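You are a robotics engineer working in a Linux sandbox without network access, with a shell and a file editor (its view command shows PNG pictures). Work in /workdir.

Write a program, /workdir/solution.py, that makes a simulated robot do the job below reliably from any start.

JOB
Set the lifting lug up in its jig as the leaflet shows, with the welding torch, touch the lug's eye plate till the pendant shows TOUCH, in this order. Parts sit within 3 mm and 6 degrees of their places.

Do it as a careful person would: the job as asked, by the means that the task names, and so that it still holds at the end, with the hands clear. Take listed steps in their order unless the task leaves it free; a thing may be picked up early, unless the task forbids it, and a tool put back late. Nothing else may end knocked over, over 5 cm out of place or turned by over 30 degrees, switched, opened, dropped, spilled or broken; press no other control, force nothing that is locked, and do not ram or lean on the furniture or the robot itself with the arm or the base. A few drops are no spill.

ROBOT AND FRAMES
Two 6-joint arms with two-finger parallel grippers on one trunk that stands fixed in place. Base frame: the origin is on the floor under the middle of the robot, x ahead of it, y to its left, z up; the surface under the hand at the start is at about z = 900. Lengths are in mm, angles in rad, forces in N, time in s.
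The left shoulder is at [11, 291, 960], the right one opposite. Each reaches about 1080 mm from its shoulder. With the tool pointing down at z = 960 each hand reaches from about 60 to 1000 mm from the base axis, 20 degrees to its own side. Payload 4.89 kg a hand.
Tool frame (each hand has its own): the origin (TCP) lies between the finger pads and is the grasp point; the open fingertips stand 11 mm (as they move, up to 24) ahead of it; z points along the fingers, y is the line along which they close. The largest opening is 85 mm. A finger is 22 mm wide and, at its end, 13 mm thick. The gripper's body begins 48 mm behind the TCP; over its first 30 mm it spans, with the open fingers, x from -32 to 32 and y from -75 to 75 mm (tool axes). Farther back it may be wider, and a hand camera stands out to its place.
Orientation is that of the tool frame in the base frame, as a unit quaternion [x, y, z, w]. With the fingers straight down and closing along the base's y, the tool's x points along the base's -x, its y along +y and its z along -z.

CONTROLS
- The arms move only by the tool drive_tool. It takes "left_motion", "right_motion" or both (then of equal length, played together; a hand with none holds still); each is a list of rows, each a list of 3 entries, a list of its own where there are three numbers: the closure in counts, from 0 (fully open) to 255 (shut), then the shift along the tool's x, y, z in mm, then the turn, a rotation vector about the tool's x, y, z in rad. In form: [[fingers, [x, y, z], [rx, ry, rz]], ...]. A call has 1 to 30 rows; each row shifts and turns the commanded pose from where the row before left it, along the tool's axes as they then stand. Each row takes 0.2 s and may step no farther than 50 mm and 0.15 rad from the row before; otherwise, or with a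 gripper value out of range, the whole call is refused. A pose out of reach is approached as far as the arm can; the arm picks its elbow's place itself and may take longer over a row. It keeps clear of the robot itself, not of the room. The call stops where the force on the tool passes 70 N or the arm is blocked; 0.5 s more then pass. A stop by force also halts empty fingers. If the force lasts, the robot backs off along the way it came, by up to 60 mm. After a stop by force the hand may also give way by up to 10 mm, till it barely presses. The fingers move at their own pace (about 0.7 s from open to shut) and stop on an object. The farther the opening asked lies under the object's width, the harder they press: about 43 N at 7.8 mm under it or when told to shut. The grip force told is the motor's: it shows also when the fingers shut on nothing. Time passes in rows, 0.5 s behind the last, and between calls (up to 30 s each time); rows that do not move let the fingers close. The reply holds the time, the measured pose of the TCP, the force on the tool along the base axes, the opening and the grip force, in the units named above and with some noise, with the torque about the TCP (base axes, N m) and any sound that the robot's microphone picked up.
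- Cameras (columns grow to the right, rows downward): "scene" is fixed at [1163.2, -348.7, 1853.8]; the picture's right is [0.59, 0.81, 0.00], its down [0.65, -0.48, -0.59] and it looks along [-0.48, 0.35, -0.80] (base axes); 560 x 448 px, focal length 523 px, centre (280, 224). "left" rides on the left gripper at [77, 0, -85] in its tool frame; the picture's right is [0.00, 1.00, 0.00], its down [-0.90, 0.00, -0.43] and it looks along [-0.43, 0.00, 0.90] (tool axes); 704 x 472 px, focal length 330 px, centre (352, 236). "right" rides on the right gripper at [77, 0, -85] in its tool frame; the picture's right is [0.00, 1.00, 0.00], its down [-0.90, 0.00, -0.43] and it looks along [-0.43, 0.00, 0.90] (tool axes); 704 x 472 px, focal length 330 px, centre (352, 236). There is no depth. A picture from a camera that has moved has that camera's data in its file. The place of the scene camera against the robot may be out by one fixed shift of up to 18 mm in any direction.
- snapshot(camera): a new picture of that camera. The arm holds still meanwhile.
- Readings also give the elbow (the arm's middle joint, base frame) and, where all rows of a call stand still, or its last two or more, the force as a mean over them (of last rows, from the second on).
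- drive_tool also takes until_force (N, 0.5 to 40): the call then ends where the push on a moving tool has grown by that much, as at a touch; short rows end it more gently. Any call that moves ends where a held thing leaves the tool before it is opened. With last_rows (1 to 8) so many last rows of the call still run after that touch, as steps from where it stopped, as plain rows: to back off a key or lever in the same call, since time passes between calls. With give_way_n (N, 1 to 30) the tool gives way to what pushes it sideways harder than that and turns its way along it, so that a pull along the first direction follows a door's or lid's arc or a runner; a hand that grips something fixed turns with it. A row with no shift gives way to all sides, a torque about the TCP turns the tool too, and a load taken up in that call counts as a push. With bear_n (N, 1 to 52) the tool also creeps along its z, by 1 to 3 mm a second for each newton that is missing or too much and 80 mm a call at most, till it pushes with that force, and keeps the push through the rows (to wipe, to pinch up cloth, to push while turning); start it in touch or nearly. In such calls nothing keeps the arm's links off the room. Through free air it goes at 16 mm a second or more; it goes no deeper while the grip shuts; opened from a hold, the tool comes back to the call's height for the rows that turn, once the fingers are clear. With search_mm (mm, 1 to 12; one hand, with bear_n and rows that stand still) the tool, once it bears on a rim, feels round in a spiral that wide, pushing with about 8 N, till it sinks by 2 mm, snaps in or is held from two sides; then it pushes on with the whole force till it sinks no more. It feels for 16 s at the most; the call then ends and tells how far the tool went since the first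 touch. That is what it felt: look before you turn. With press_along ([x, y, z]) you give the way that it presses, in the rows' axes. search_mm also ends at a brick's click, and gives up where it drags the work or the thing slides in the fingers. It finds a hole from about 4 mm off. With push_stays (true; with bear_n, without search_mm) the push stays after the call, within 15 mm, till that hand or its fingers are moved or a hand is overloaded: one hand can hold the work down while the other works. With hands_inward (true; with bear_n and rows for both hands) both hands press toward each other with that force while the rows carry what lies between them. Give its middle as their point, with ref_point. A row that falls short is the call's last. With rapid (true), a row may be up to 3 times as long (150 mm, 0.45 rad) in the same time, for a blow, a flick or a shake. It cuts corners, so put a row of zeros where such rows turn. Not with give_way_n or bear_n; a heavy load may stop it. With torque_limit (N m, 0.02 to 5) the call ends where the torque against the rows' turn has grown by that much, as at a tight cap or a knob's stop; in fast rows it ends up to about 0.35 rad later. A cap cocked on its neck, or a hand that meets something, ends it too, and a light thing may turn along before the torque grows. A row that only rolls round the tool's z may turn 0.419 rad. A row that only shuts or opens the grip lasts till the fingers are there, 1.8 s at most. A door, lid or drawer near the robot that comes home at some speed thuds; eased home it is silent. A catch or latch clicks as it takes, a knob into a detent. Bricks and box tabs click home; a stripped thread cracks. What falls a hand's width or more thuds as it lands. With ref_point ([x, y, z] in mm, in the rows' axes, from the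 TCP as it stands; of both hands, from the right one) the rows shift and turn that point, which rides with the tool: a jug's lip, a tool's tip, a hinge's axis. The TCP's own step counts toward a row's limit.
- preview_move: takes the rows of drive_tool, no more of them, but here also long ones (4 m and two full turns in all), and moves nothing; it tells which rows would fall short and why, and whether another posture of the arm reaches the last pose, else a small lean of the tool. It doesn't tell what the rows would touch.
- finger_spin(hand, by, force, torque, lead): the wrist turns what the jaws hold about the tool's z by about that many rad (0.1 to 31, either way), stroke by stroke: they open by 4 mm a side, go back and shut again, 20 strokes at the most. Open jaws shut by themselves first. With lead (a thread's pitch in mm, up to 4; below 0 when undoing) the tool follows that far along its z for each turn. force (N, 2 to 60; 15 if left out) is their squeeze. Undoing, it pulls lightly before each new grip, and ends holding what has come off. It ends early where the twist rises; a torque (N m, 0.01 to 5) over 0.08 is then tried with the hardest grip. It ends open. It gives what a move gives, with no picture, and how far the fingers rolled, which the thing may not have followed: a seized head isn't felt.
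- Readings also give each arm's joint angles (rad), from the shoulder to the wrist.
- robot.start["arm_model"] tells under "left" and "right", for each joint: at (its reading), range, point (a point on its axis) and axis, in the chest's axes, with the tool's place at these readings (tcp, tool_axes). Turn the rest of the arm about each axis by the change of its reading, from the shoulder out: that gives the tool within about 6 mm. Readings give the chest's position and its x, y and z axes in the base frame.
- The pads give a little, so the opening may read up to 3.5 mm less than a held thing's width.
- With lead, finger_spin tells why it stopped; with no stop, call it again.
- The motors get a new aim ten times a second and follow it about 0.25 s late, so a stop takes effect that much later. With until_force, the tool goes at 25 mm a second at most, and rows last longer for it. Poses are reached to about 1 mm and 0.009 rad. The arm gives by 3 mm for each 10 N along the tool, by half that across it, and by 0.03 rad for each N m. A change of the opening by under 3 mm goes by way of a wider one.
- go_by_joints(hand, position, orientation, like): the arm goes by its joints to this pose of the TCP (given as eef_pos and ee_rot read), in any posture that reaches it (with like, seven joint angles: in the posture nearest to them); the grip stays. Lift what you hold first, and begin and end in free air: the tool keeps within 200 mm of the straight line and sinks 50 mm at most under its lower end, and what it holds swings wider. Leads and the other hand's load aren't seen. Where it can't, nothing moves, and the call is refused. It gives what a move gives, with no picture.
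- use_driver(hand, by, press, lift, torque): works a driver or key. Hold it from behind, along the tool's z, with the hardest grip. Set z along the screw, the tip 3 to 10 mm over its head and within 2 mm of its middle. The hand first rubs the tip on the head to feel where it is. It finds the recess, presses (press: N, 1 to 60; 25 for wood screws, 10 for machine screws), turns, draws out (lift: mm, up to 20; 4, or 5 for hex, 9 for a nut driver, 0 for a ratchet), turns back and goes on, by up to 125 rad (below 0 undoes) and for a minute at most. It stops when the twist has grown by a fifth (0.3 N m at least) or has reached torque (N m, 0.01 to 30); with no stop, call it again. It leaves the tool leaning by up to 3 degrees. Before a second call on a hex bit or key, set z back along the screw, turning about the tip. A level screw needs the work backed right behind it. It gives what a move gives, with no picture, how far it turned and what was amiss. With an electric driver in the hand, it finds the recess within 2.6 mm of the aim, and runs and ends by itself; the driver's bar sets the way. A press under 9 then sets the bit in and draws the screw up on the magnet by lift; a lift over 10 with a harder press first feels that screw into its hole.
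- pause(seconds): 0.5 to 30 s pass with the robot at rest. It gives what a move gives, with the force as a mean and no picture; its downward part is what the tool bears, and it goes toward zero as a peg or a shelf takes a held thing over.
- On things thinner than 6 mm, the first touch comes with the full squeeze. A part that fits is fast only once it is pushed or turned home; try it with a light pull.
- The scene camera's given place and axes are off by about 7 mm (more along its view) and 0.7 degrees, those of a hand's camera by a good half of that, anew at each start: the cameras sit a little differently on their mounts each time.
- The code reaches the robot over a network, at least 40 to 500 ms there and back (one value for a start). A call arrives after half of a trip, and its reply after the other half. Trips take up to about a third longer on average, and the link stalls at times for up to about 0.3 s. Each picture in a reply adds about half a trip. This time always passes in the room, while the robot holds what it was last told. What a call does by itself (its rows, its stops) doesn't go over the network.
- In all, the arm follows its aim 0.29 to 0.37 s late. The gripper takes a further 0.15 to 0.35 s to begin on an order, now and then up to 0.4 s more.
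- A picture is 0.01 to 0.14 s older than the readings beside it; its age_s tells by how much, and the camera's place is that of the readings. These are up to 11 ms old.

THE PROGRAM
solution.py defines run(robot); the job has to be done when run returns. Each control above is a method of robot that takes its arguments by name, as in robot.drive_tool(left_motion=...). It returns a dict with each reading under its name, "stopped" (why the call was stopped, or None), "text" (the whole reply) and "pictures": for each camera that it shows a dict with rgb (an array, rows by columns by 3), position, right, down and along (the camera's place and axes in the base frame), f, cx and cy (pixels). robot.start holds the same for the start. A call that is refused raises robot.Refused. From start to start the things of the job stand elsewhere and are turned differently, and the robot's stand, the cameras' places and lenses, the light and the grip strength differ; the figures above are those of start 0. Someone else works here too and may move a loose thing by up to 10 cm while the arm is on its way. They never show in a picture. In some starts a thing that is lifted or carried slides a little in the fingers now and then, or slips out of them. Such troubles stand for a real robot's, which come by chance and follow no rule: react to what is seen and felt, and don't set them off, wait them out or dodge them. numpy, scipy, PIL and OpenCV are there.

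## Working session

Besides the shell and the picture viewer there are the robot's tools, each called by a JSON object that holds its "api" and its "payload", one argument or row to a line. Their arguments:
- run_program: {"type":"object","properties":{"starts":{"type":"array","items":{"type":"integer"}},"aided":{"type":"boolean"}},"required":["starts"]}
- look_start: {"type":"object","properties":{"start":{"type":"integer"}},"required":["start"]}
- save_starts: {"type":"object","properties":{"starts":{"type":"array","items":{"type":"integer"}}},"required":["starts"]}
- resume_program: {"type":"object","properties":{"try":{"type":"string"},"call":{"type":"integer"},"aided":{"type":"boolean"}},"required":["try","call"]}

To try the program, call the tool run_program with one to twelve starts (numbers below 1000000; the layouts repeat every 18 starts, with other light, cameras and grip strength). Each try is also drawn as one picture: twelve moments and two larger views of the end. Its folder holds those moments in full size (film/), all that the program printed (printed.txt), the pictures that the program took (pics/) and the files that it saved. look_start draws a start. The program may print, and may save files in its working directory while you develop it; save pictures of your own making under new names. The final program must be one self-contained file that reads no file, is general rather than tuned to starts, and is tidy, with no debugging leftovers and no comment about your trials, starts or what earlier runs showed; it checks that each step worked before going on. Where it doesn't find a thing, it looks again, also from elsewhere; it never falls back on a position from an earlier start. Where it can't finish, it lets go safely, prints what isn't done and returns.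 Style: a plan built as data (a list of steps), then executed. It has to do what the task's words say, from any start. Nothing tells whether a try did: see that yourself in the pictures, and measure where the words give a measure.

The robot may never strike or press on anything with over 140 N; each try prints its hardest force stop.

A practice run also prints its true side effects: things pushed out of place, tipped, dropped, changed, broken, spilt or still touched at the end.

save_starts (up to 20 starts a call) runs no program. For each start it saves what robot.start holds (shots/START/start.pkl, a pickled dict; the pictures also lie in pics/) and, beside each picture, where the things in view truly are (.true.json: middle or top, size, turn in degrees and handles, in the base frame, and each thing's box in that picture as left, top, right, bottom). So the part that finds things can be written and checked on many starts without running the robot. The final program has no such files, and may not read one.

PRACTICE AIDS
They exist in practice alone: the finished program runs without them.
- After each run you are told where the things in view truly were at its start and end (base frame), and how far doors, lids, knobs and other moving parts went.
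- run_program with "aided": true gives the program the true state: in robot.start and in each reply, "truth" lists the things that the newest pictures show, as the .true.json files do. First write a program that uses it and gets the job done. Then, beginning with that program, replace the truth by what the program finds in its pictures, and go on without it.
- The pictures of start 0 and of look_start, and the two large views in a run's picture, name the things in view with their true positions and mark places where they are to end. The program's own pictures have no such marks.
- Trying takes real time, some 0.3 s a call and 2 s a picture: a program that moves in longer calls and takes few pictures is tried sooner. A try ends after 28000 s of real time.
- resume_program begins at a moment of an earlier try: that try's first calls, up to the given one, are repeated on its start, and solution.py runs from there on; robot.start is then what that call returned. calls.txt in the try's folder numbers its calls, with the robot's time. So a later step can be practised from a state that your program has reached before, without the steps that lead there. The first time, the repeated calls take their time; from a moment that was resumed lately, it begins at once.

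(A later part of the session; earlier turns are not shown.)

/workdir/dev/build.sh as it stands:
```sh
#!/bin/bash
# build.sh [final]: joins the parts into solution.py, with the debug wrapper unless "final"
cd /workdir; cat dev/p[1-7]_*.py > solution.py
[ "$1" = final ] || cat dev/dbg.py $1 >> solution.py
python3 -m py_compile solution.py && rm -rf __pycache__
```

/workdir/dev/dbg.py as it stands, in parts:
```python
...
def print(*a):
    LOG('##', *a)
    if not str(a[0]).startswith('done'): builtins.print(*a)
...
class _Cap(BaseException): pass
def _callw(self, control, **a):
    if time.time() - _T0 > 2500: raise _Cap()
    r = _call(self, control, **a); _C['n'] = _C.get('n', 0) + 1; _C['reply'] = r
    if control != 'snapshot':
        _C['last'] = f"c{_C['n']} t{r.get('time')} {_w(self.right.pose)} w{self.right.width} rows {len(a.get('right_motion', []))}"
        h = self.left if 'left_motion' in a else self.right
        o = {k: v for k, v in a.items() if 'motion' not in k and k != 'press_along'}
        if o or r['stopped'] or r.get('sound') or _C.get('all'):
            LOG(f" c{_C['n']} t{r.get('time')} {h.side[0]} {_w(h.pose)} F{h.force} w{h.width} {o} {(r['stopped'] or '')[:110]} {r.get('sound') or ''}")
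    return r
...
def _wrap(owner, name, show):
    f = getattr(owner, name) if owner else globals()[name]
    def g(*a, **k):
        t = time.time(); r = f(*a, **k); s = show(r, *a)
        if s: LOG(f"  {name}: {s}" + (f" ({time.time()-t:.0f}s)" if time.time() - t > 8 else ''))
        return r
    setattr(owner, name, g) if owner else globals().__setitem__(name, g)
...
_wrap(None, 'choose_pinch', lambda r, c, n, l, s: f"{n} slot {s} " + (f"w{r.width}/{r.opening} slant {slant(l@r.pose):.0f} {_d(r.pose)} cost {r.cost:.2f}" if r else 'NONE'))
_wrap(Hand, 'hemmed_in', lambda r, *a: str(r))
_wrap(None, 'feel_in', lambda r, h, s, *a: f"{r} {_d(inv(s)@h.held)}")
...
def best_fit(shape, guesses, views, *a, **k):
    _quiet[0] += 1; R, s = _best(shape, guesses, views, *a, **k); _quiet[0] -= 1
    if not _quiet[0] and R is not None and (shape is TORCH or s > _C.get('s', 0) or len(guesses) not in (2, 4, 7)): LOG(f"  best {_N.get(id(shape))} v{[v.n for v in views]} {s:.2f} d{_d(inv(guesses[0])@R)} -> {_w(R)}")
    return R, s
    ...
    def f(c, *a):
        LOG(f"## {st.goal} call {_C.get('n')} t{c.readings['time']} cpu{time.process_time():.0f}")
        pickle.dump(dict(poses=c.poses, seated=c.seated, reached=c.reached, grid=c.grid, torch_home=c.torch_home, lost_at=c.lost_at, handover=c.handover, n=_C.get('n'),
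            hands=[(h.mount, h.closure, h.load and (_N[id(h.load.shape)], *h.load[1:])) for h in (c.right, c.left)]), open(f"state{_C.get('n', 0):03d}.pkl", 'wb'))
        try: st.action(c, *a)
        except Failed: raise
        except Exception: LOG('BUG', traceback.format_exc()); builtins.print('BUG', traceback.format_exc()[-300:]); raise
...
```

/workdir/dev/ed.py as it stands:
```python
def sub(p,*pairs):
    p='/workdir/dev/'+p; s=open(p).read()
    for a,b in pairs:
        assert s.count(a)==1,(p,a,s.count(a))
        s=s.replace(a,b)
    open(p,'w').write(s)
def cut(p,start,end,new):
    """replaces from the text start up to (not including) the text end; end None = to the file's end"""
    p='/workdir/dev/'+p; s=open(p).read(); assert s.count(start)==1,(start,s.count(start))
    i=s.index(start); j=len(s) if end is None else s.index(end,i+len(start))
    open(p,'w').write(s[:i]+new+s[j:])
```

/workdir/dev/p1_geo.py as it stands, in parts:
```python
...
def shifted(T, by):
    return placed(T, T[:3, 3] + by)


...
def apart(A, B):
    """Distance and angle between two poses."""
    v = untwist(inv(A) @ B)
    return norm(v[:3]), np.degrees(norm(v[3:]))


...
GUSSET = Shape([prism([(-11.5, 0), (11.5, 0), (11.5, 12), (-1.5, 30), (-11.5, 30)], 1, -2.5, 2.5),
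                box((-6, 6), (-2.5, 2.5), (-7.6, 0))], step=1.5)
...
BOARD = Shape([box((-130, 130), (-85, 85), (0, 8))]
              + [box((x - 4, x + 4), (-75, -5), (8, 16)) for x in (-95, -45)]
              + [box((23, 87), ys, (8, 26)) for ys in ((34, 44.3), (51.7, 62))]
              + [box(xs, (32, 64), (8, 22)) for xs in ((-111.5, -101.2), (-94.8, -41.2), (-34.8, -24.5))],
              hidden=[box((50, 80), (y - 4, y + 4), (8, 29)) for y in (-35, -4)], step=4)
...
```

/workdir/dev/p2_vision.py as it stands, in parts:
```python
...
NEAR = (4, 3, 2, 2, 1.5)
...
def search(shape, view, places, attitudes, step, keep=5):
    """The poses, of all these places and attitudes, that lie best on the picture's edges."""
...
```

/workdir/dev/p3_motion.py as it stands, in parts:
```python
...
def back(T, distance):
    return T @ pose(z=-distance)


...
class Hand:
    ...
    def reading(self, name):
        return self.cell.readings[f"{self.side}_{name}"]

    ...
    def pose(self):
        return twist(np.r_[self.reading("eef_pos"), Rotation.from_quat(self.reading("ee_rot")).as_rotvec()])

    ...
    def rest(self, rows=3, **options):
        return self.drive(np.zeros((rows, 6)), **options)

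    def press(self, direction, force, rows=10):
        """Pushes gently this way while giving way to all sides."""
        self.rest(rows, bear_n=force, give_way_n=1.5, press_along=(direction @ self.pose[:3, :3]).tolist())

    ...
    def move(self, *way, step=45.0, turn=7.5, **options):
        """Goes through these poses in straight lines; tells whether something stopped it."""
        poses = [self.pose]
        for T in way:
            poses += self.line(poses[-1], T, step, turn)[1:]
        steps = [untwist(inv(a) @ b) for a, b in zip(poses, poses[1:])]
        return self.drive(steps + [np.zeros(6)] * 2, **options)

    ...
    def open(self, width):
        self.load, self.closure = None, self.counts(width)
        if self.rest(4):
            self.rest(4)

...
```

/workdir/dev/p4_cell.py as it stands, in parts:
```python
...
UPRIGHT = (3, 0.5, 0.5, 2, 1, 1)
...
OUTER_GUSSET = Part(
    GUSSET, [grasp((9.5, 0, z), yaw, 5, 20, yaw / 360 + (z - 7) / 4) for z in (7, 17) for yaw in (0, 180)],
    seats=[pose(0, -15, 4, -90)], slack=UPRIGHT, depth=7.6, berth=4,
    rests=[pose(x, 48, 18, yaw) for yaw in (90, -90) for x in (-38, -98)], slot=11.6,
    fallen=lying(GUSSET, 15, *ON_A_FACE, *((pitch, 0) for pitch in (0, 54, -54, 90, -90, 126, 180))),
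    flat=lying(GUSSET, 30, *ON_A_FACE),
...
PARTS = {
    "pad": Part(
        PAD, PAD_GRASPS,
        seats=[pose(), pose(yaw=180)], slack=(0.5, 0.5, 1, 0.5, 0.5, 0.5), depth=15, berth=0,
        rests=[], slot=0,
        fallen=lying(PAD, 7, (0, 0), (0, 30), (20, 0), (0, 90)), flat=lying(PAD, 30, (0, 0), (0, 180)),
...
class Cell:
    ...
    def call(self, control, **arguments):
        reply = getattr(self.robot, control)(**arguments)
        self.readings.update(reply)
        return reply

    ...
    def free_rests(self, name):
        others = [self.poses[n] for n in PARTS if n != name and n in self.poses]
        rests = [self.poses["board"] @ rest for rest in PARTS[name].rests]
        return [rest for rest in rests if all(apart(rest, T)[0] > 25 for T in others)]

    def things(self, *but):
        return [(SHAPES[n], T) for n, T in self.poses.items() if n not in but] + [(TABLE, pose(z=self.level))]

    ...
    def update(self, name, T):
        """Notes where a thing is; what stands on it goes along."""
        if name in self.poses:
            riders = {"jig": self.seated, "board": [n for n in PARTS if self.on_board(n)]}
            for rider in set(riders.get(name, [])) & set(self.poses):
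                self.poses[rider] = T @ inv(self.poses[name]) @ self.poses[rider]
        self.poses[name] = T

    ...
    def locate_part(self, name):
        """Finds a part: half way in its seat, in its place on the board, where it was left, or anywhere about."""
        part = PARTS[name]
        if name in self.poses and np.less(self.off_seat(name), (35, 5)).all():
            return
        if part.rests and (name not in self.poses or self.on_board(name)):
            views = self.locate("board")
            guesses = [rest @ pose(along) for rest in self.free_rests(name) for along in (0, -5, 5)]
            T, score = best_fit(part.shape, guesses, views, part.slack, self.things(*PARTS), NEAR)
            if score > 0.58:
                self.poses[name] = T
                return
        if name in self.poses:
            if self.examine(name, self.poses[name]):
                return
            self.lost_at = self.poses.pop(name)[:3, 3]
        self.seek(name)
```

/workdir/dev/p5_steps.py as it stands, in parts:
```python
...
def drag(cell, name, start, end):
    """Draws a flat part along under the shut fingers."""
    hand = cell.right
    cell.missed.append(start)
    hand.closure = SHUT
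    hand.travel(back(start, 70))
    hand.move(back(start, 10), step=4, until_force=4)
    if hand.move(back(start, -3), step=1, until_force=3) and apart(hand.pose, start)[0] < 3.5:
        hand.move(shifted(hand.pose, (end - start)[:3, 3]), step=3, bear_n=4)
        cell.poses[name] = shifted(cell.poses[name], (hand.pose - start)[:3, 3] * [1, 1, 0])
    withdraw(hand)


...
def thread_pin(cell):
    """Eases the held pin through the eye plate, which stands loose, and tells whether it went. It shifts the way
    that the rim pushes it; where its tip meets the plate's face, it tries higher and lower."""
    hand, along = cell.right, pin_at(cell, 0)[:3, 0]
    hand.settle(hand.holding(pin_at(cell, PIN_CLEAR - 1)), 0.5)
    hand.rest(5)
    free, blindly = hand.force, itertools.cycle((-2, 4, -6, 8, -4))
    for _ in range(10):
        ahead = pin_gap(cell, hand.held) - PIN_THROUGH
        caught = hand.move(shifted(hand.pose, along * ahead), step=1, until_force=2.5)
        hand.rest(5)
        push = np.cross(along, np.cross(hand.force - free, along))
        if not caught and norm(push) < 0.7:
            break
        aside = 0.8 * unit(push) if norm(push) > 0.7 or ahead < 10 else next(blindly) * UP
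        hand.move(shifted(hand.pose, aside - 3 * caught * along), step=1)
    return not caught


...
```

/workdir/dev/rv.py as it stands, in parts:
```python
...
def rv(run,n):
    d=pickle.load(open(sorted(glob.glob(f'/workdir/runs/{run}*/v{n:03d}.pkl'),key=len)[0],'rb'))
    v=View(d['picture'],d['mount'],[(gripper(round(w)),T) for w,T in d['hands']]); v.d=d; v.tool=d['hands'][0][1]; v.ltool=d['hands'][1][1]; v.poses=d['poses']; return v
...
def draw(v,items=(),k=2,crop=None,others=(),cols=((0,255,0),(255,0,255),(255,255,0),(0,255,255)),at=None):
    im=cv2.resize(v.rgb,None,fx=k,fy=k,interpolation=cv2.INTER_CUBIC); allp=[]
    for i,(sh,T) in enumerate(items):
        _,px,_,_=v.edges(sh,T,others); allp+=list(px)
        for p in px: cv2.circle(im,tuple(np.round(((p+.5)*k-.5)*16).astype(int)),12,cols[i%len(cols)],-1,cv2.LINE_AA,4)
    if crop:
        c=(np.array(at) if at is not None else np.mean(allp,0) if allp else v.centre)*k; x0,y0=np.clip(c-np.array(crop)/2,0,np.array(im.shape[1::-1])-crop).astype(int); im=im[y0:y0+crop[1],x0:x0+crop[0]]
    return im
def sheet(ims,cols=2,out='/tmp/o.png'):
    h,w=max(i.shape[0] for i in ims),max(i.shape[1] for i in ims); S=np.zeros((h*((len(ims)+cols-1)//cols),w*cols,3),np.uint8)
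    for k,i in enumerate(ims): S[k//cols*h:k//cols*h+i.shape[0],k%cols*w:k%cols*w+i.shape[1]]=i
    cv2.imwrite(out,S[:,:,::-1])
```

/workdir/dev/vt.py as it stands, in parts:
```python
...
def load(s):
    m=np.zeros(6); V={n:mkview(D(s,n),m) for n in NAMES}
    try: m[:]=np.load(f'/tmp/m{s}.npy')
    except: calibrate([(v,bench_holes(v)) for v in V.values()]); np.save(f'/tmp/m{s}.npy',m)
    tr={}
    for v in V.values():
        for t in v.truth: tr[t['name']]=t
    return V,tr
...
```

```bash
cd /workdir; for s in 5055 5001 5002 5003 5004; do echo == $s; awk '/STAGED OFFSET/{f=1} f{print} /push_pin:|trouble/{if(f){f=0}}' runs/040_start$s/log.txt | grep -v "{} *$" | sed -E 's/stopped in row.*/STOP/; s/ t[0-9.]+ r / /; s/w2[0-9.]+ //' | cut -c1-120 | head -16; done; for s in 6000 6001 6003; do echo == $s; grep -A12 "STAGED DRAG" runs/040_start$s/log.txt | grep -v "^ look\|refine" | sed -E 's/stopped in row.*/STOP/' | cut -c1-150; grep "choose_drag\|examine" runs/040_start$s/log.txt | head -4| cut -c1-150; done
```

```text
== 5055
STAGED OFFSET [(0, -2.5)]
 c152 [434.3 196.5 989. ] y86.5 t29.9 F[-0.5  0.5 -3. ] {'until_force': 2.5} STOP
 c155 [433.2 191.  988.7] y86.4 t29.9 F[-0.2  0.7 -3.4] {'until_force': 2.5}  
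 c158 [433.2 191.1 988.2] y86.4 t29.9 F[ 0.6  0.3 -1.6] {'until_force': 2.5}  
  thread_pin: True off [-0.4 -0.4 -1.3] (31s)
 c160 [430.6 142.5 987.6] y86.7 t30.0 F[ 2.2  0.4 -1.5] {'until_force': 4} STOP
 c161 [430.3 136.3 987.7] y86.5 t29.8 F[-0.6 -0.1 -3.2] {'bear_n': 5, 'give_way_n': 1.5}  
 c162 [429.9 127.7 987.7] y86.5 t29.8 F[-0.3  0.2 -3.2] {'until_force': 4}  
 c163 [429.8 126.5 987.5] y86.7 t29.8 F[ 1.1  1.1 -2.6] {'until_force': 4}  
  push_pin: None end 0.0 gap -0.3 (19s)
== 5001
STAGED OFFSET [(0, 2.5)]
 c166 [450.8 196.9 985.1] y86.7 t30.0 F[ 0.  -0.7 -1.6] {'until_force': 2.5} STOP
 c169 [451.5 193.6 984.8] y86.5 t30.1 F[-1.   1.   0.2] {'until_force': 2.5} STOP
 c172 [451.  189.8 985.3] y87.0 t30.2 F[-0.2 -0.2  0.6] {'until_force': 2.5}  
 c175 [450.3 189.3 985.5] y87.0 t30.0 F[ 0.9  0.5 -1.1] {'until_force': 2.5}  
 c178 [451.2 189.9 985.6] y86.9 t30.1 F[-0.5 -0.5 -1.5] {'until_force': 2.5}  
 c181 [451.1 190.  986.3] y87.0 t30.0 F[-0.2 -0.2 -2.1] {'until_force': 2.5}  
 c184 [449.5 189.8 986.8] y87.1 t30.0 F[-0.6  0.2 -2.6] {'until_force': 2.5}  
 c187 [450.4 189.6 985.8] y87.0 t30.0 F[-0.1  0.6 -1.7] {'until_force': 2.5}  
  thread_pin: True off [-0.  -0.1  2.5] (75s)
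 c189 [446.1 125.7 985.7] y87.1 t30.0 F[ 1.6  1.1 -0.4] {'until_force': 4}  
  push_pin: None end 0.0 gap -0.0 (12s)
== 5002
STAGED OFFSET [(2.5, 0)]
 c180 [521.2   2.7 989.5] y-1.5 t0.4 F[-0.1 -0.9 -1.5] {'until_force': 2.5} STOP
 c183 [515.5   2.4 989. ] y-1.6 t0.4 F[ 0.3  0.1 -0.8] {'until_force': 2.5}  
 c186 [513.3   2.6 989.1] y-1.6 t0.4 F[-0.4 -0.5 -0.8] {'until_force': 2.5}  
 c189 [515.9   2.5 988.8] y-1.6 t0.4 F[ 0.2  0.2 -0.7] {'until_force': 2.5}  
 c192 [514.1   2.6 988.1] y-1.6 t0.4 F[-0.1 -0.5 -0.5] {'until_force': 2.5}  
 c195 [514.7   1.7 988.4] y-1.6 t0.4 F[ 0.5 -0.2 -1.4] {'until_force': 2.5}  
 c198 [514.6   2.3 988.2] y-1.6 t0.5 F[ 0.5 -0.1 -0.6] {'until_force': 2.5}  
  thread_pin: True off [ 0.2  1.9 -1.1] (81s)
 c200 [450.4   4.4 988. ] y-1.6 t0.3 F[-0.1  0.8 -1. ] {'until_force': 4}  
  push_pin: None end 0.0 gap -0.4 (14s)
== 5003
STAGED OFFSET [(0, -4)]
  settle: [-1.5 -0.5 -0.2  0.4  0.  -0.3]
 c198 [405.8 142.  993.3] y166.1 t0.3 F[-0.6 -0.4 -0.3] {'until_force': 2.5} STOP
 c201 [406.3 141.6 993.7] y166.1 t0.4 F[-1.8  1.  -1.7] {'until_force': 2.5} STOP
 c204 [406.2 143.2 993.4] y166.1 t0.3 F[-1.1  0.4 -1.2] {'until_force': 2.5} STOP
 c207 [406.9 142.5 994.6] y166.2 t0.3 F[-1.5  0.3 -0.9] {'until_force': 2.5} STOP
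 c210 [406.7 143.6 994.6] y166.2 t0.3 F[-1.3 -0.2 -1.1] {'until_force': 2.5} STOP
 c213 [406.6 144.2 994.9] y166.1 t0.3 F[-1.   0.6 -0.7] {'until_force': 2.5} STOP
 c216 [406.7 143.3 995.3] y166.2 t0.3 F[-1.6  0.1 -1.3] {'until_force': 2.5} STOP
 c219 [406.8 143.6 993.6] y166.2 t0.3 F[-1.3  0.1 -0.5] {'until_force': 2.5} STOP
 c222 [406.5 144.1 994.2] y166.2 t0.3 F[-1.6  1.3 -1.7] {'until_force': 2.5} STOP
 c225 [406.7 144.6 997.7] y166.1 t0.3 F[-2.1  0.6 -0.3] {'until_force': 2.5} STOP
  thread_pin: False off [-11.1   2.7   0.3] (119s)
## trouble (push the pin through the eye plate and the post): the pin did not go in
== 5004
STAGED OFFSET [(-1.8, -1.8)]
 c173 [336.7  16.4 991.7] y179.8 t1.1 F[-1.2  1.2 -0.8] {'until_force': 2.5} STOP
 c176 [336.9  16.9 990.1] y179.8 t1.0 F[-0.3  0.  -1.4] {'until_force': 2.5} STOP
 c179 [337.1  17.1 990.6] y179.7 t0.8 F[-1.5 -0.5 -3. ] {'until_force': 2.5} STOP
 c182 [343.1  16.5 988.7] y179.7 t0.8 F[-0.5 -0.4 -2.9] {'until_force': 2.5}  
 c185 [344.5  16.6 988.3] y179.8 t1.0 F[ 0.  -0.6 -2.1] {'until_force': 2.5}  
 c188 [344.5  16.4 987.9] y179.7 t1.1 F[-1.  -0.4 -0.9] {'until_force': 2.5}  
 c191 [344.4  15.8 988. ] y180.0 t1.0 F[ 0.4 -0.2 -0.8] {'until_force': 2.5}  
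 c194 [344.5  15.8 988.5] y180.0 t0.9 F[ 0.2  0.6 -2.4] {'until_force': 2.5}  
 c197 [343.6  15.7 987.6] y180.0 t1.1 F[ 0.  -0.2  0. ] {'until_force': 2.5}  
  thread_pin: True off [-0.6 -0.9 -3.8] (88s)
 c199 [381.3  15.9 988. ] y180.0 t1.0 F[ 0.2 -0.9 -0.2] {'until_force': 4} STOP
 c200 [386.4  15.5 988.2] y180.0 t1.0 F[-0.6 -1.1 -0.5] {'bear_n': 5, 'give_way_n': 1.5}  
 c201 [408.4  15.3 988.8] y180.0 t0.8 F[ 0.4 -0.3 -2.1] {'until_force': 4}  
  push_pin: None end 0.0 gap -0.0 (18s)
== 6000
STAGED DRAG from [683.9  20.5 903.2]
 c99 t282.1 r [684.4  20.9 940. ] y-180.0 t0.3 F[-0.1 -0.1  0.4] w0.0 {'until_force': 4}  
 c100 t285.4 r [684.   20.9 930.2] y-180.0 t0.3 F[-0.9 -0.8  1. ] w0.0 {'until_force': 3} STOP
 c101 t288.6 r [714.   20.7 930. ] y-180.0 t0.3 F[-1.4  0.8  4.9] w0.0 {'bear_n': 4}  
  rummage: v[31, 32, 33] 0.72[693.  21. 904.] 0.72[693.  21. 904.] 0.72[693.  21. 904.] 0.72[693.  21. 904.] (18s)
  examine: True [690.5 -10.2 903.2] y175.5 t90.0 (48s)
  examine: True [471.7 -16.7 920.3] y-87.6 t0.0 (22s)
  examine: True [679.2 -10.3 903.2] y171.5 t90.0 (48s)
  choose_drag: eye plate [683.9  20.5 931. ] y179.9 t0.0 -> [713.9  20.5 931. ]
  examine: True [690.5 -10.2 903.2] y175.5 t90.0 (48s)
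== 6001
STAGED DRAG from [ 605.1 -233.   902.7]
 c129 t329.8 r [ 605.1 -232.6  940.1] y-90.0 t0.2 F[-1.   0.4  0.4] w0.0 {'until_force': 4}  
 c130 t333.8 r [ 605.  -232.8  928.7] y-90.5 t0.3 F[ 0.7 -0.8  2.5] w0.0 {'until_force': 3}  
  examine: True [ 602.7 -222.   902.6] y13.2 t90.0 (21s)
  choose_grasp: NONE
  choose_pinch: inner gusset slot True NONE
  choose_pinch: inner gusset slot False w23/35 slant 0 [  0.   23.3   9.5  69.3 -69.3  69.3] cost 1.01
  fit GUSSET v[40] 0.62 d[-0.4 -1.1  0.1  0.   0.   0.1] -> [ 602.3 -222.2  901.5] y13.2 t90.0
  examine: True [ 409.8 -163.1  920. ] y137.2 t0.0 (35s)
  examine: True [ 602.4 -222.1  902.7] y14.0 t90.0 (43s)
  choose_drag: inner gusset [ 605.1 -233.   930.1] y-90.1 t0.0 -> [ 635.1 -233.1  930.1]
  examine: True [ 602.7 -222.   902.6] y13.2 t90.0 (21s)
== 6003
STAGED DRAG from [655.8 -75.5 902.2]
 c140 t414.6 r [656.4 -74.4 939.2] y-179.7 t0.3 F[ 0.2 -0.6  0.8] w0.2 {'until_force': 4}  
 c141 t418.1 r [655.2 -75.5 928.5] y-179.7 t0.3 F[-0.5  0.3 -0.1] w0.2 {'until_force': 3} STOP
 c142 t421.7 r [685.3 -76.  928.6] y-179.7 t0.0 F[-0.9  0.3  4.3] w0.2 {'bear_n': 4}  
  rummage: v[37, 38, 39] 0.70[672. -75. 902.] 0.43[672. -73. 902.] 0.33[672. -75. 902.] 0.24[672. -65. 917.] (10s)
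  examine: True [683.1 -73.6 902.2] y-80.4 t90.0 (35s)
  examine: True [473.3 -64.  919.1] y71.9 t0.0 (25s)
  examine: True [666.8 -73.3 902.2] y-78.6 t90.0 (64s)
  choose_drag: inner gusset [655.8 -75.5 929.5] y-179.8 t0.0 -> [685.8 -75.5 929.5]
  examine: True [683.1 -73.6 902.2] y-80.4 t90.0 (35s)
```

```bash
cd /workdir; for s in 5003 5001 5002; do echo == $s; awk '/STAGED OFFSET/{f=1} f{print} /thread_pin:/{if(f){f=0}}' runs/040_start$s/log.txt | python3 -c "
import sys,re
L=[l for l in sys.stdin if l.startswith(' c')]
F=lambda l:re.search(r'F(\[.*?\])',l).group(1)
i=[k for k,l in enumerate(L) if 'until' in l]
print('free',F(L[i[0]-1]),' '.join(F(L[k+1]) for k in i))"; done; awk '/STAGED OFFSET/{f=1} f{print}' runs/040_start5003/log.txt | awk '/trouble/{f=1} f' | grep -A8 "fit JIG v\[[0-9]*\] " | tail -9 | cut -c1-130; grep -B3 -A3 "did not catch" runs/040_start5003/log.txt | cut -c1-170
```

```text
== 5003
free [-0.2 -0.4 -1.7] [-1.4  0.1 -0.9] [-1.9  1.1 -1.5] [-2.3 -0.9 -0.4] [-1.1  0.7 -2.3] [-2.   0.7 -1.1] [-2.4  0.1 -1. ] [-2.4  0.  -1.1] [-2.   0.5 -1. ] [-2.1  0.2 -1.5] [-1.   0.3 -1.6]
== 5001
free [-0.1  0.1 -1.9] [ 1.4  0.3 -1.7] [-0.6 -0.2  0.9] [-1.   0.2 -0.3] [ 0.8  0.2 -1.1] [-2.2  0.4 -1.2] [-1.2 -0.4 -1.1] [-0.1  0.5 -3.6] [-0.1 -1.  -2. ]
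== 5002
free [ 0.3 -0.4 -0.8] [ 0.4 -2.3 -1. ] [-0.3 -0.9 -1.9] [ 0.5 -0.2 -1.8] [ 0.4  0.  -1.5] [-0.8 -1.4 -0.2] [ 0.5  0.8 -0.9] [ 0.3 -0.5 -0.5]
  fit JIG v[47] 0.81 d[ 0.2 -0.  -0.1  0.  -0.1 -0.1] -> [500.8 117.8 899.3] y-104.7 t0.1
 c262 t584.5 r [397.7 145.1 988.7] y165.6 t0.5 F[ 0.1 -0.4 -0.5] w27.1 {}  
 c263 t585.8 r [396.4 144.  988.5] y165.6 t0.4 F[ 0.2 -0.5 -0.9] w27.1 {}  
 c264 t587.1 r [397.3 143.5 988.1] y165.6 t0.4 F[ 0.1  0.3 -1.4] w27.1 {}  
 c265 t588.4 r [397.1 144.8 988.6] y165.6 t0.2 F[ 0.3 -0.2 -1.6] w27.1 {}  
 c266 t590.1 r [397.1 144.8 988.6] y165.6 t0.2 F[-0.1 -0.1 -2.2] w27.1 {}  
 c267 t595.0 r [412.4 141.  988.8] y165.6 t0.2 F[ 0.5  0.7 -2. ] w27.1 {'until_force': 2.5}  
 c268 t596.7 r [412.4 141.  988.8] y165.6 t0.2 F[-0.3 -0.6 -2.2] w27.1 {}  
  thread_pin: True off [-2.3  0.8  0.4] (21s)
  fit GUSSET v[28] 0.62 d[-1.5  0.2 -0.  -0.  -0.   0.2] -> [ 583.4 -111.1  917.5] y0.3 t0.7
 c134 t313.7 r [ 596.1 -111.5  953.9] y-179.8 t1.0 F[ 0.4 -0.1  1.1] w20.4 {'until_force': 5}  
  shut: w0.0 F[-0.5 -0.2  0.8]
## trouble (stand a gusset on the other side): the right hand did not catch hold
## outer gusset call 141 t324.8 cpu69
 look 29 right call 143
 look 30 right call 145
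```

```bash
cd /workdir; grep -B12 -A14 "did not catch" runs/040_start5003/log.txt | cut -c1-150; grep -rhi -m2 "mean" runs/00[2-9]*/printed.txt runs/00[2-9]*/calls.txt runs/00[2-9]*/log.txt 2>/dev/null | head -5 | cut -c1-400; grep -n "mean" dev/p3_motion.py dev/p6_torch.py dev/exp_handover.py dev/plan_t*.py | head; python3 -c "
import pickle;print(pickle.load(open('shots/0/start.pkl','rb')).keys())"; head -c 600 runs/040_start5003/calls.txt
```

```text
  fit EYE v[24, 25] 0.73 d[-0.3 -0.1 -0.4  0.  -0.1  0. ] -> [491.  121.  924.5] y-104.5 t0.1
  fit GUSSET v[24, 25] 0.73 d[ 0.3 -0.1 -0.  -0.1  0.1  0.1] -> [505.8 116.8 924.8] y-14.5 t0.2
## outer gusset call 125 t292.8 cpu65
 look 26 right call 127
 look 27 right call 129
  fit BOARD v[26, 27] 0.81 d[ 0.1  0.  -0.1  0.   0.  -0. ] -> [ 535.5 -149.8  899.5] y-89.9 t0.0
  best GUSSET v[26, 27] 0.74 d[ 1.5  0.4  0.  -0.7  0.   0. ] -> [ 584.9 -111.3  917.5] y0.1 t0.7
  choose_grasp: outer gusset [ 9.5  0.  32.   0.  -0.   0. ] cost 0.00
 look 28 right call 131
  fit GUSSET v[28] 0.62 d[-1.5  0.2 -0.  -0.  -0.   0.2] -> [ 583.4 -111.1  917.5] y0.3 t0.7
 c134 t313.7 r [ 596.1 -111.5  953.9] y-179.8 t1.0 F[ 0.4 -0.1  1.1] w20.4 {'until_force': 5}  
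  shut: w0.0 F[-0.5 -0.2  0.8]
## trouble (stand a gusset on the other side): the right hand did not catch hold
## outer gusset call 141 t324.8 cpu69
 look 29 right call 143
 look 30 right call 145
  fit BOARD v[29, 30] 0.78 d[-0.4 -0.1 -0.   0.  -0.  -0.1] -> [ 535.4 -149.4  899.5] y-90.0 t0.0
  best GUSSET v[29, 30] 0.71 d[ 0.1 60.   0.1 -0.3  0.1  0. ] -> [583.4 -51.3 917.6] y0.1 t0.3
  choose_grasp: outer gusset [ 9.5  0.  32.   0.  -0.   0. ] cost 0.00
 look 31 right call 147
 look 32 right call 149
  fit JIG v[31, 32] 0.90 d[-0.3 -0.5 -0.1 -0.   0.  -0.1] -> [500.4 118.1 899.3] y-104.6 t0.0
  fit PAD v[31, 32] 0.79 d[-0.1 -0.   1.1 -0.1  0.2  0.1] -> [490.8 120.7 920.4] y-104.4 t0.2
  fit EYE v[31, 32] 0.80 d[-0.3  0.  -0.3  0.4 -0.2  0.1] -> [490.9 121.  924.1] y-104.4 t0.3
  fit GUSSET v[31, 32] 0.76 d[ 0.2  0.1  0.  -0.8  0.1 -0. ] -> [505.5 117.  924.4] y-14.5 t0.7
 look 33 right call 151
  fit GUSSET v[33] 0.70 d[-0.1 -0.1 -0.   0.   0.  -0.3] -> [583.3 -51.4 917.6] y-0.2 t0.3
left_mean force: [0.08, -0.09, -0.04]
right_mean force: [-0.14, -0.04, 0.28]
dev/exp_handover.py:48:        if tag!='-': print(tag or h,q,'e',q-p,Rot.from_matrix(Q@R.T).as_rotvec(degrees=True),'F',r.get(h+'_mean force',r[h+'_contact_force']),'M',r[h+'_moment'],'w',r[h+'_width'],r[h+'_grasp_force'],r['stopped'] or '',r.get('sound',''))
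dict_keys(['stopped', 'text', 'time', 'left_eef_pos', 'left_ee_rot', 'left_contact_force', 'left_moment', 'left_width', 'left_grasp_force', 'left_joint angles', 'left_elbow', 'right_eef_pos', 'right_ee_rot', 'right_contact_force', 'right_moment', 'right_width', 'right_grasp_force', 'right_joint angles', 'right_elbow', 'chest position', 'chest axes', 'pictures', 'arm_model'])
1 1.8 s drive_tool
2 3.5 s drive_tool
3 3.6 s snapshot
4 7.1 s drive_tool
5 9.3 s drive_tool
6 9.4 s snapshot
7 12.4 s drive_tool
8 12.5 s snapshot
9 16.7 s drive_tool
10 16.8 s snapshot
11 49.1 s drive_tool
12 49.2 s snapshot
13 54.9 s drive_tool
14 55.0 s snapshot
15 60.1 s drive_tool
16 60.2 s snapshot
17 66.2 s drive_tool
18 66.2 s snapshot
19 70.3 s drive_tool
20 70.4 s snapshot
21 77.3 s drive_tool
22 77.4 s snapshot
23 79.2 s drive_tool
24 80.5 s drive_tool
25 81.8 s drive_tool
26 84.1 s drive_tool
27 85.4 s drive_tool
28 86.7 s drive_tool
29 88.0 s drive_tool
30 89.3 s drive_tool
31 91
```

```bash
cd /workdir; cat > /tmp/a.py <<'E'
exec(open('dev/rv.py').read())
vs=[rv('040_start5003',n) for n in (26,27,28)]
p=vs[2].poses; B=p['board']; things=[(BOARD,B)]
for r in OUTER_GUSSET.rests:
    T,s=best_fit(GUSSET,[B@r@pose(a) for a in (0,-5,5)],vs[:2],UPRIGHT,things,NEAR); print(T[:3,3],round(s,2))
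print(vs[0].poses['outer gusset'][:3,3])
sheet([draw(v,[(GUSSET,p['outer gusset'])],2,(420,420),others=things) for v in vs],3)
E
python3 /tmp/a.py
```

```text
[ 584.88 -111.3   917.54] 0.74
[583.41 -51.76 917.53] 0.74
[ 577.69 -111.35  917.53] 0.7
[580.5  -51.77 917.56] 0.45
[583.22 -51.56 917.67]
```

View /tmp/o.png

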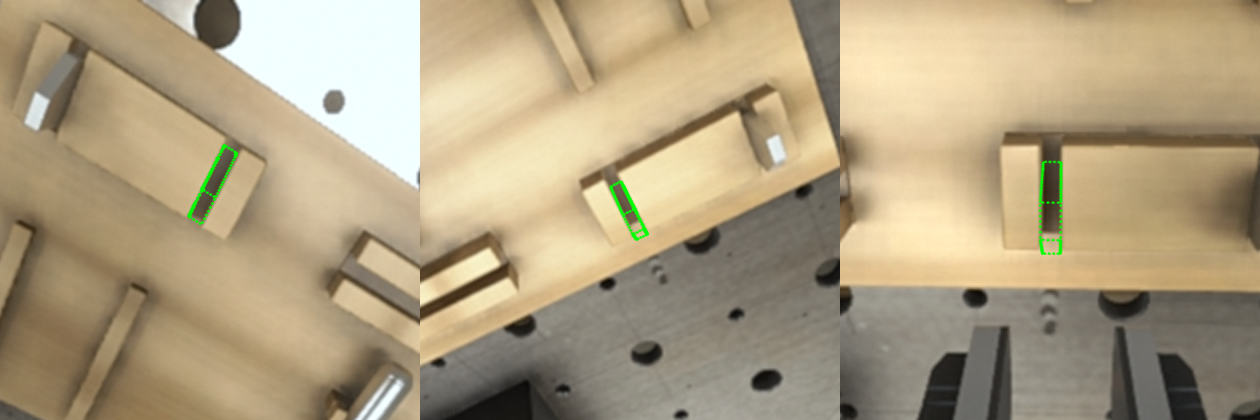

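```bash
cd /workdir; grep -rl "mean force" runs/00*/printed.txt | head -2; f=$(grep -rl "mean force" runs/00*/printed.txt | head -1); grep -n -B22 -m1 "right_mean force" $f | cut -c1-100 | head -8; grep -n "\.force" dev/p[3-6]*.py | cut -c1-150
cat > /tmp/e.py <<'E'
exec(open('dev/ed.py').read())
sub('p3_motion.py',('''    def press(self, direction''','''    def feel(self):
        """The mean force on the tool at rest."""
        self.rest(5)
        return np.array(self.reading("mean force"))

    def press(self, direction'''))
sub('p5_steps.py',
("""    hand.rest(5)
    free, blindly = hand.force, ""","""    free, blindly = hand.feel(), """),
("""        hand.rest(5)
        push = np.cross(along, np.cross(hand.force - free, along))""","""        push = np.cross(along, np.cross(hand.feel() - free, along))"""),
("""    hand.move(back(start, 10), step=4, until_force=4)
    if hand.move(back(start, -3), step=1, until_force=3) and apart(hand.pose, start)[0] < 3.5:
        hand.move(shifted(hand.pose, (end - start)[:3, 3]), step=3, bear_n=4)
""","""    if not hand.move(back(start, 5), step=4, until_force=4):
        hand.move(*[hand.pose] * 10, shifted(hand.pose, (end - start)[:3, 3]), step=3, bear_n=6)
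"""))
cut('p4_cell.py',"""            guesses = [rest @ pose(along) for rest in self.free_rests(name)""","""        if name in self.poses:
            if self.examine""","""            found = [best_fit(part.shape, [rest @ pose(along) for along in (0, -5, 5)], views, part.slack,
                              self.things(*PARTS), NEAR) for rest in self.free_rests(name)]
            # Seen along its length, an empty slot looks much like a plate that stands in it.
            misses = lambda T: sum(norm((T - P)[:2, 3]) < 25 for P in self.missed)
            noted = lambda T: name in self.poses and apart(T, self.poses[name])[0] < 20
            if found := [(score + 0.15 * noted(T), T) for T, score in found if score > 0.58 + 0.12 * misses(T)]:
                self.poses[name] = max(found, key=lambda f: f[0])[1]
                return
""")
sub('dbg.py',("_wrap(Hand, 'hemmed_in'","_wrap(Hand, 'feel', lambda r, *a: str(r))\n_wrap(Hand, 'hemmed_in'"),
(" or r.get('sound') or _C.get('all'):"," or r.get('sound'):"))
E
python3 /tmp/e.py; grep -n -A22 "def locate_part" dev/p4_cell.py
```

```text
runs/004_start2/printed.txt
1-   p [ 415.4 -228.8 1259.6] mount [ 77.1  -0.3 -85. ] [-0.03 -0.11  0.  ] cam [ 338.3 -229.1 1344.
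2-   p [ 371.6  111.4 1261.9] mount [ 75.5  -0.5 -85.6] [ 0.01 -0.07 -0.  ] cam [ 296.1  110.9 1347.
3-move left [ 300.  300. 1330.] err [-0.5 -1.2 -0.9] [-0.34 -0.11  0.  ] F [0.2, -0.6, 0.5] w 85.2 N
4-move right [ 550. -150. 1050.] err [0.1 0.4 0.9] [-0.11  0.23  0.  ] F [-0.9, -0.2, 0.6] w 85.1 No
5-   p [ 550.1 -149.6 1050.9] mount [ 77.04  -0.47 -84.49] [-0.09 -0.2   0.01] cam [ 473.4 -149.9 11
6-   p [ 550.4 -149.7 1050.9] mount [ 77.1  -0.4 -85. ] [-0.03 -0.08  0.02] cam [ 473.3 -150.1 1135.
7-   p [ 550.4 -149.7 1050.9] mount [ 77.1  -0.4 -84.9] [-0.03 -0.08  0.02] cam [ 473.3 -150.1 1135.
8-   p [ 550.4 -149.7 1050.9] mount [ 77.1  -0.4 -85. ] [-0.03 -0.08  0.02] cam [ 473.3 -150.1 1135.
dev/p3_motion.py:164:        eased = shifted(self.pose, (1.2 + 0.3 * np.clip(self.force[2], 1, 10)) * UP)
dev/p5_steps.py:433:    free, blindly = hand.force, itertools.cycle((-2, 4, -6, 8, -4))
dev/p5_steps.py:438:        push = np.cross(along, np.cross(hand.force - free, along))
311:    def locate_part(self, name):
312-        """Finds a part: half way in its seat, in its place on the board, where it was left, or anywhere about."""
313-        part = PARTS[name]
314-        if name in self.poses and np.less(self.off_seat(name), (35, 5)).all():
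315-            return
316-        if part.rests and (name not in self.poses or self.on_board(name)):
317-            views = self.locate("board")
318-            found = [best_fit(part.shape, [rest @ pose(along) for along in (0, -5, 5)], views, part.slack,
319-                              self.things(*PARTS), NEAR) for rest in self.free_rests(name)]
320-            # Seen along its length, an empty slot looks much like a plate that stands in it.
321-            misses = lambda T: sum(norm((T - P)[:2, 3]) < 25 for P in self.missed)
322-            noted = lambda T: name in self.poses and apart(T, self.poses[name])[0] < 20
323-            if found := [(score + 0.15 * noted(T), T) for T, score in found if score > 0.58 + 0.12 * misses(T)]:
324-                self.poses[name] = max(found, key=lambda f: f[0])[1]
325-                return
326-        if name in self.poses:
327-            if self.examine(name, self.poses[name]):
328-                return
329-            self.lost_at = self.poses.pop(name)[:3, 3]
330-        self.seek(name)
```

```bash
cd /workdir; grep -B16 -m1 "right_mean force" runs/004_start2/printed.txt | cut -c1-110 | grep -v "^   p" | head -12; grep -n "text\|pause" runs/004_start2/solution.py 2>/dev/null | head -5; grep -c pause runs/004_start2/calls.txt; dev/build.sh dev/x_test.py
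```

```text
time: 8.6
left_eef_pos: [299.9, 298.7, 1329.1]
left_ee_rot: [0.0, 1.0, 0.0, 0.0]
left_contact_force: [-0.7, 0.3, 0.4]
left_mean force: [0.08, -0.09, -0.04]
left_moment: [-0.01, -0.01, 0.01]
left_width: 85.2
left_grasp_force: 0.1
left_joint angles: [-0.054, -0.452, 0.0, 1.4, 0.948, 1.571, -0.054]
left_elbow: [-126.5, 401.3, 1339.8]
right_eef_pos: [550.4, -149.7, 1050.9]
right_ee_rot: [0.0, 1.0, 0.0, 0.0]
55:    def pause(t=0.5):
56:        h.last.update(robot.pause(seconds=t))
61:        pause(); mount('right')
62:    print(h.last['text'])
64:        h.drive('right',[[0,[0,d,0],[0,0,0]]]); a=h.pose('right')[0]; pause(); print(d,a,h.pose('right')[0],h.last['right_ee_rot'])
55
```

```bash
cd /workdir; python3 - <<'E'
exec(open('dev/ed.py').read())
sub('p3_motion.py',("""        self.rest(5)
        return np.array(self.reading("mean force"))""","""        self.cell.call("pause", seconds=1)
        return np.array(self.reading("mean force"))"""))
sub('dbg.py',("    if control != 'snapshot':","    if control == 'drive_tool':"))
E
dev/build.sh dev/x_test.py
```

```text
(no output)
```

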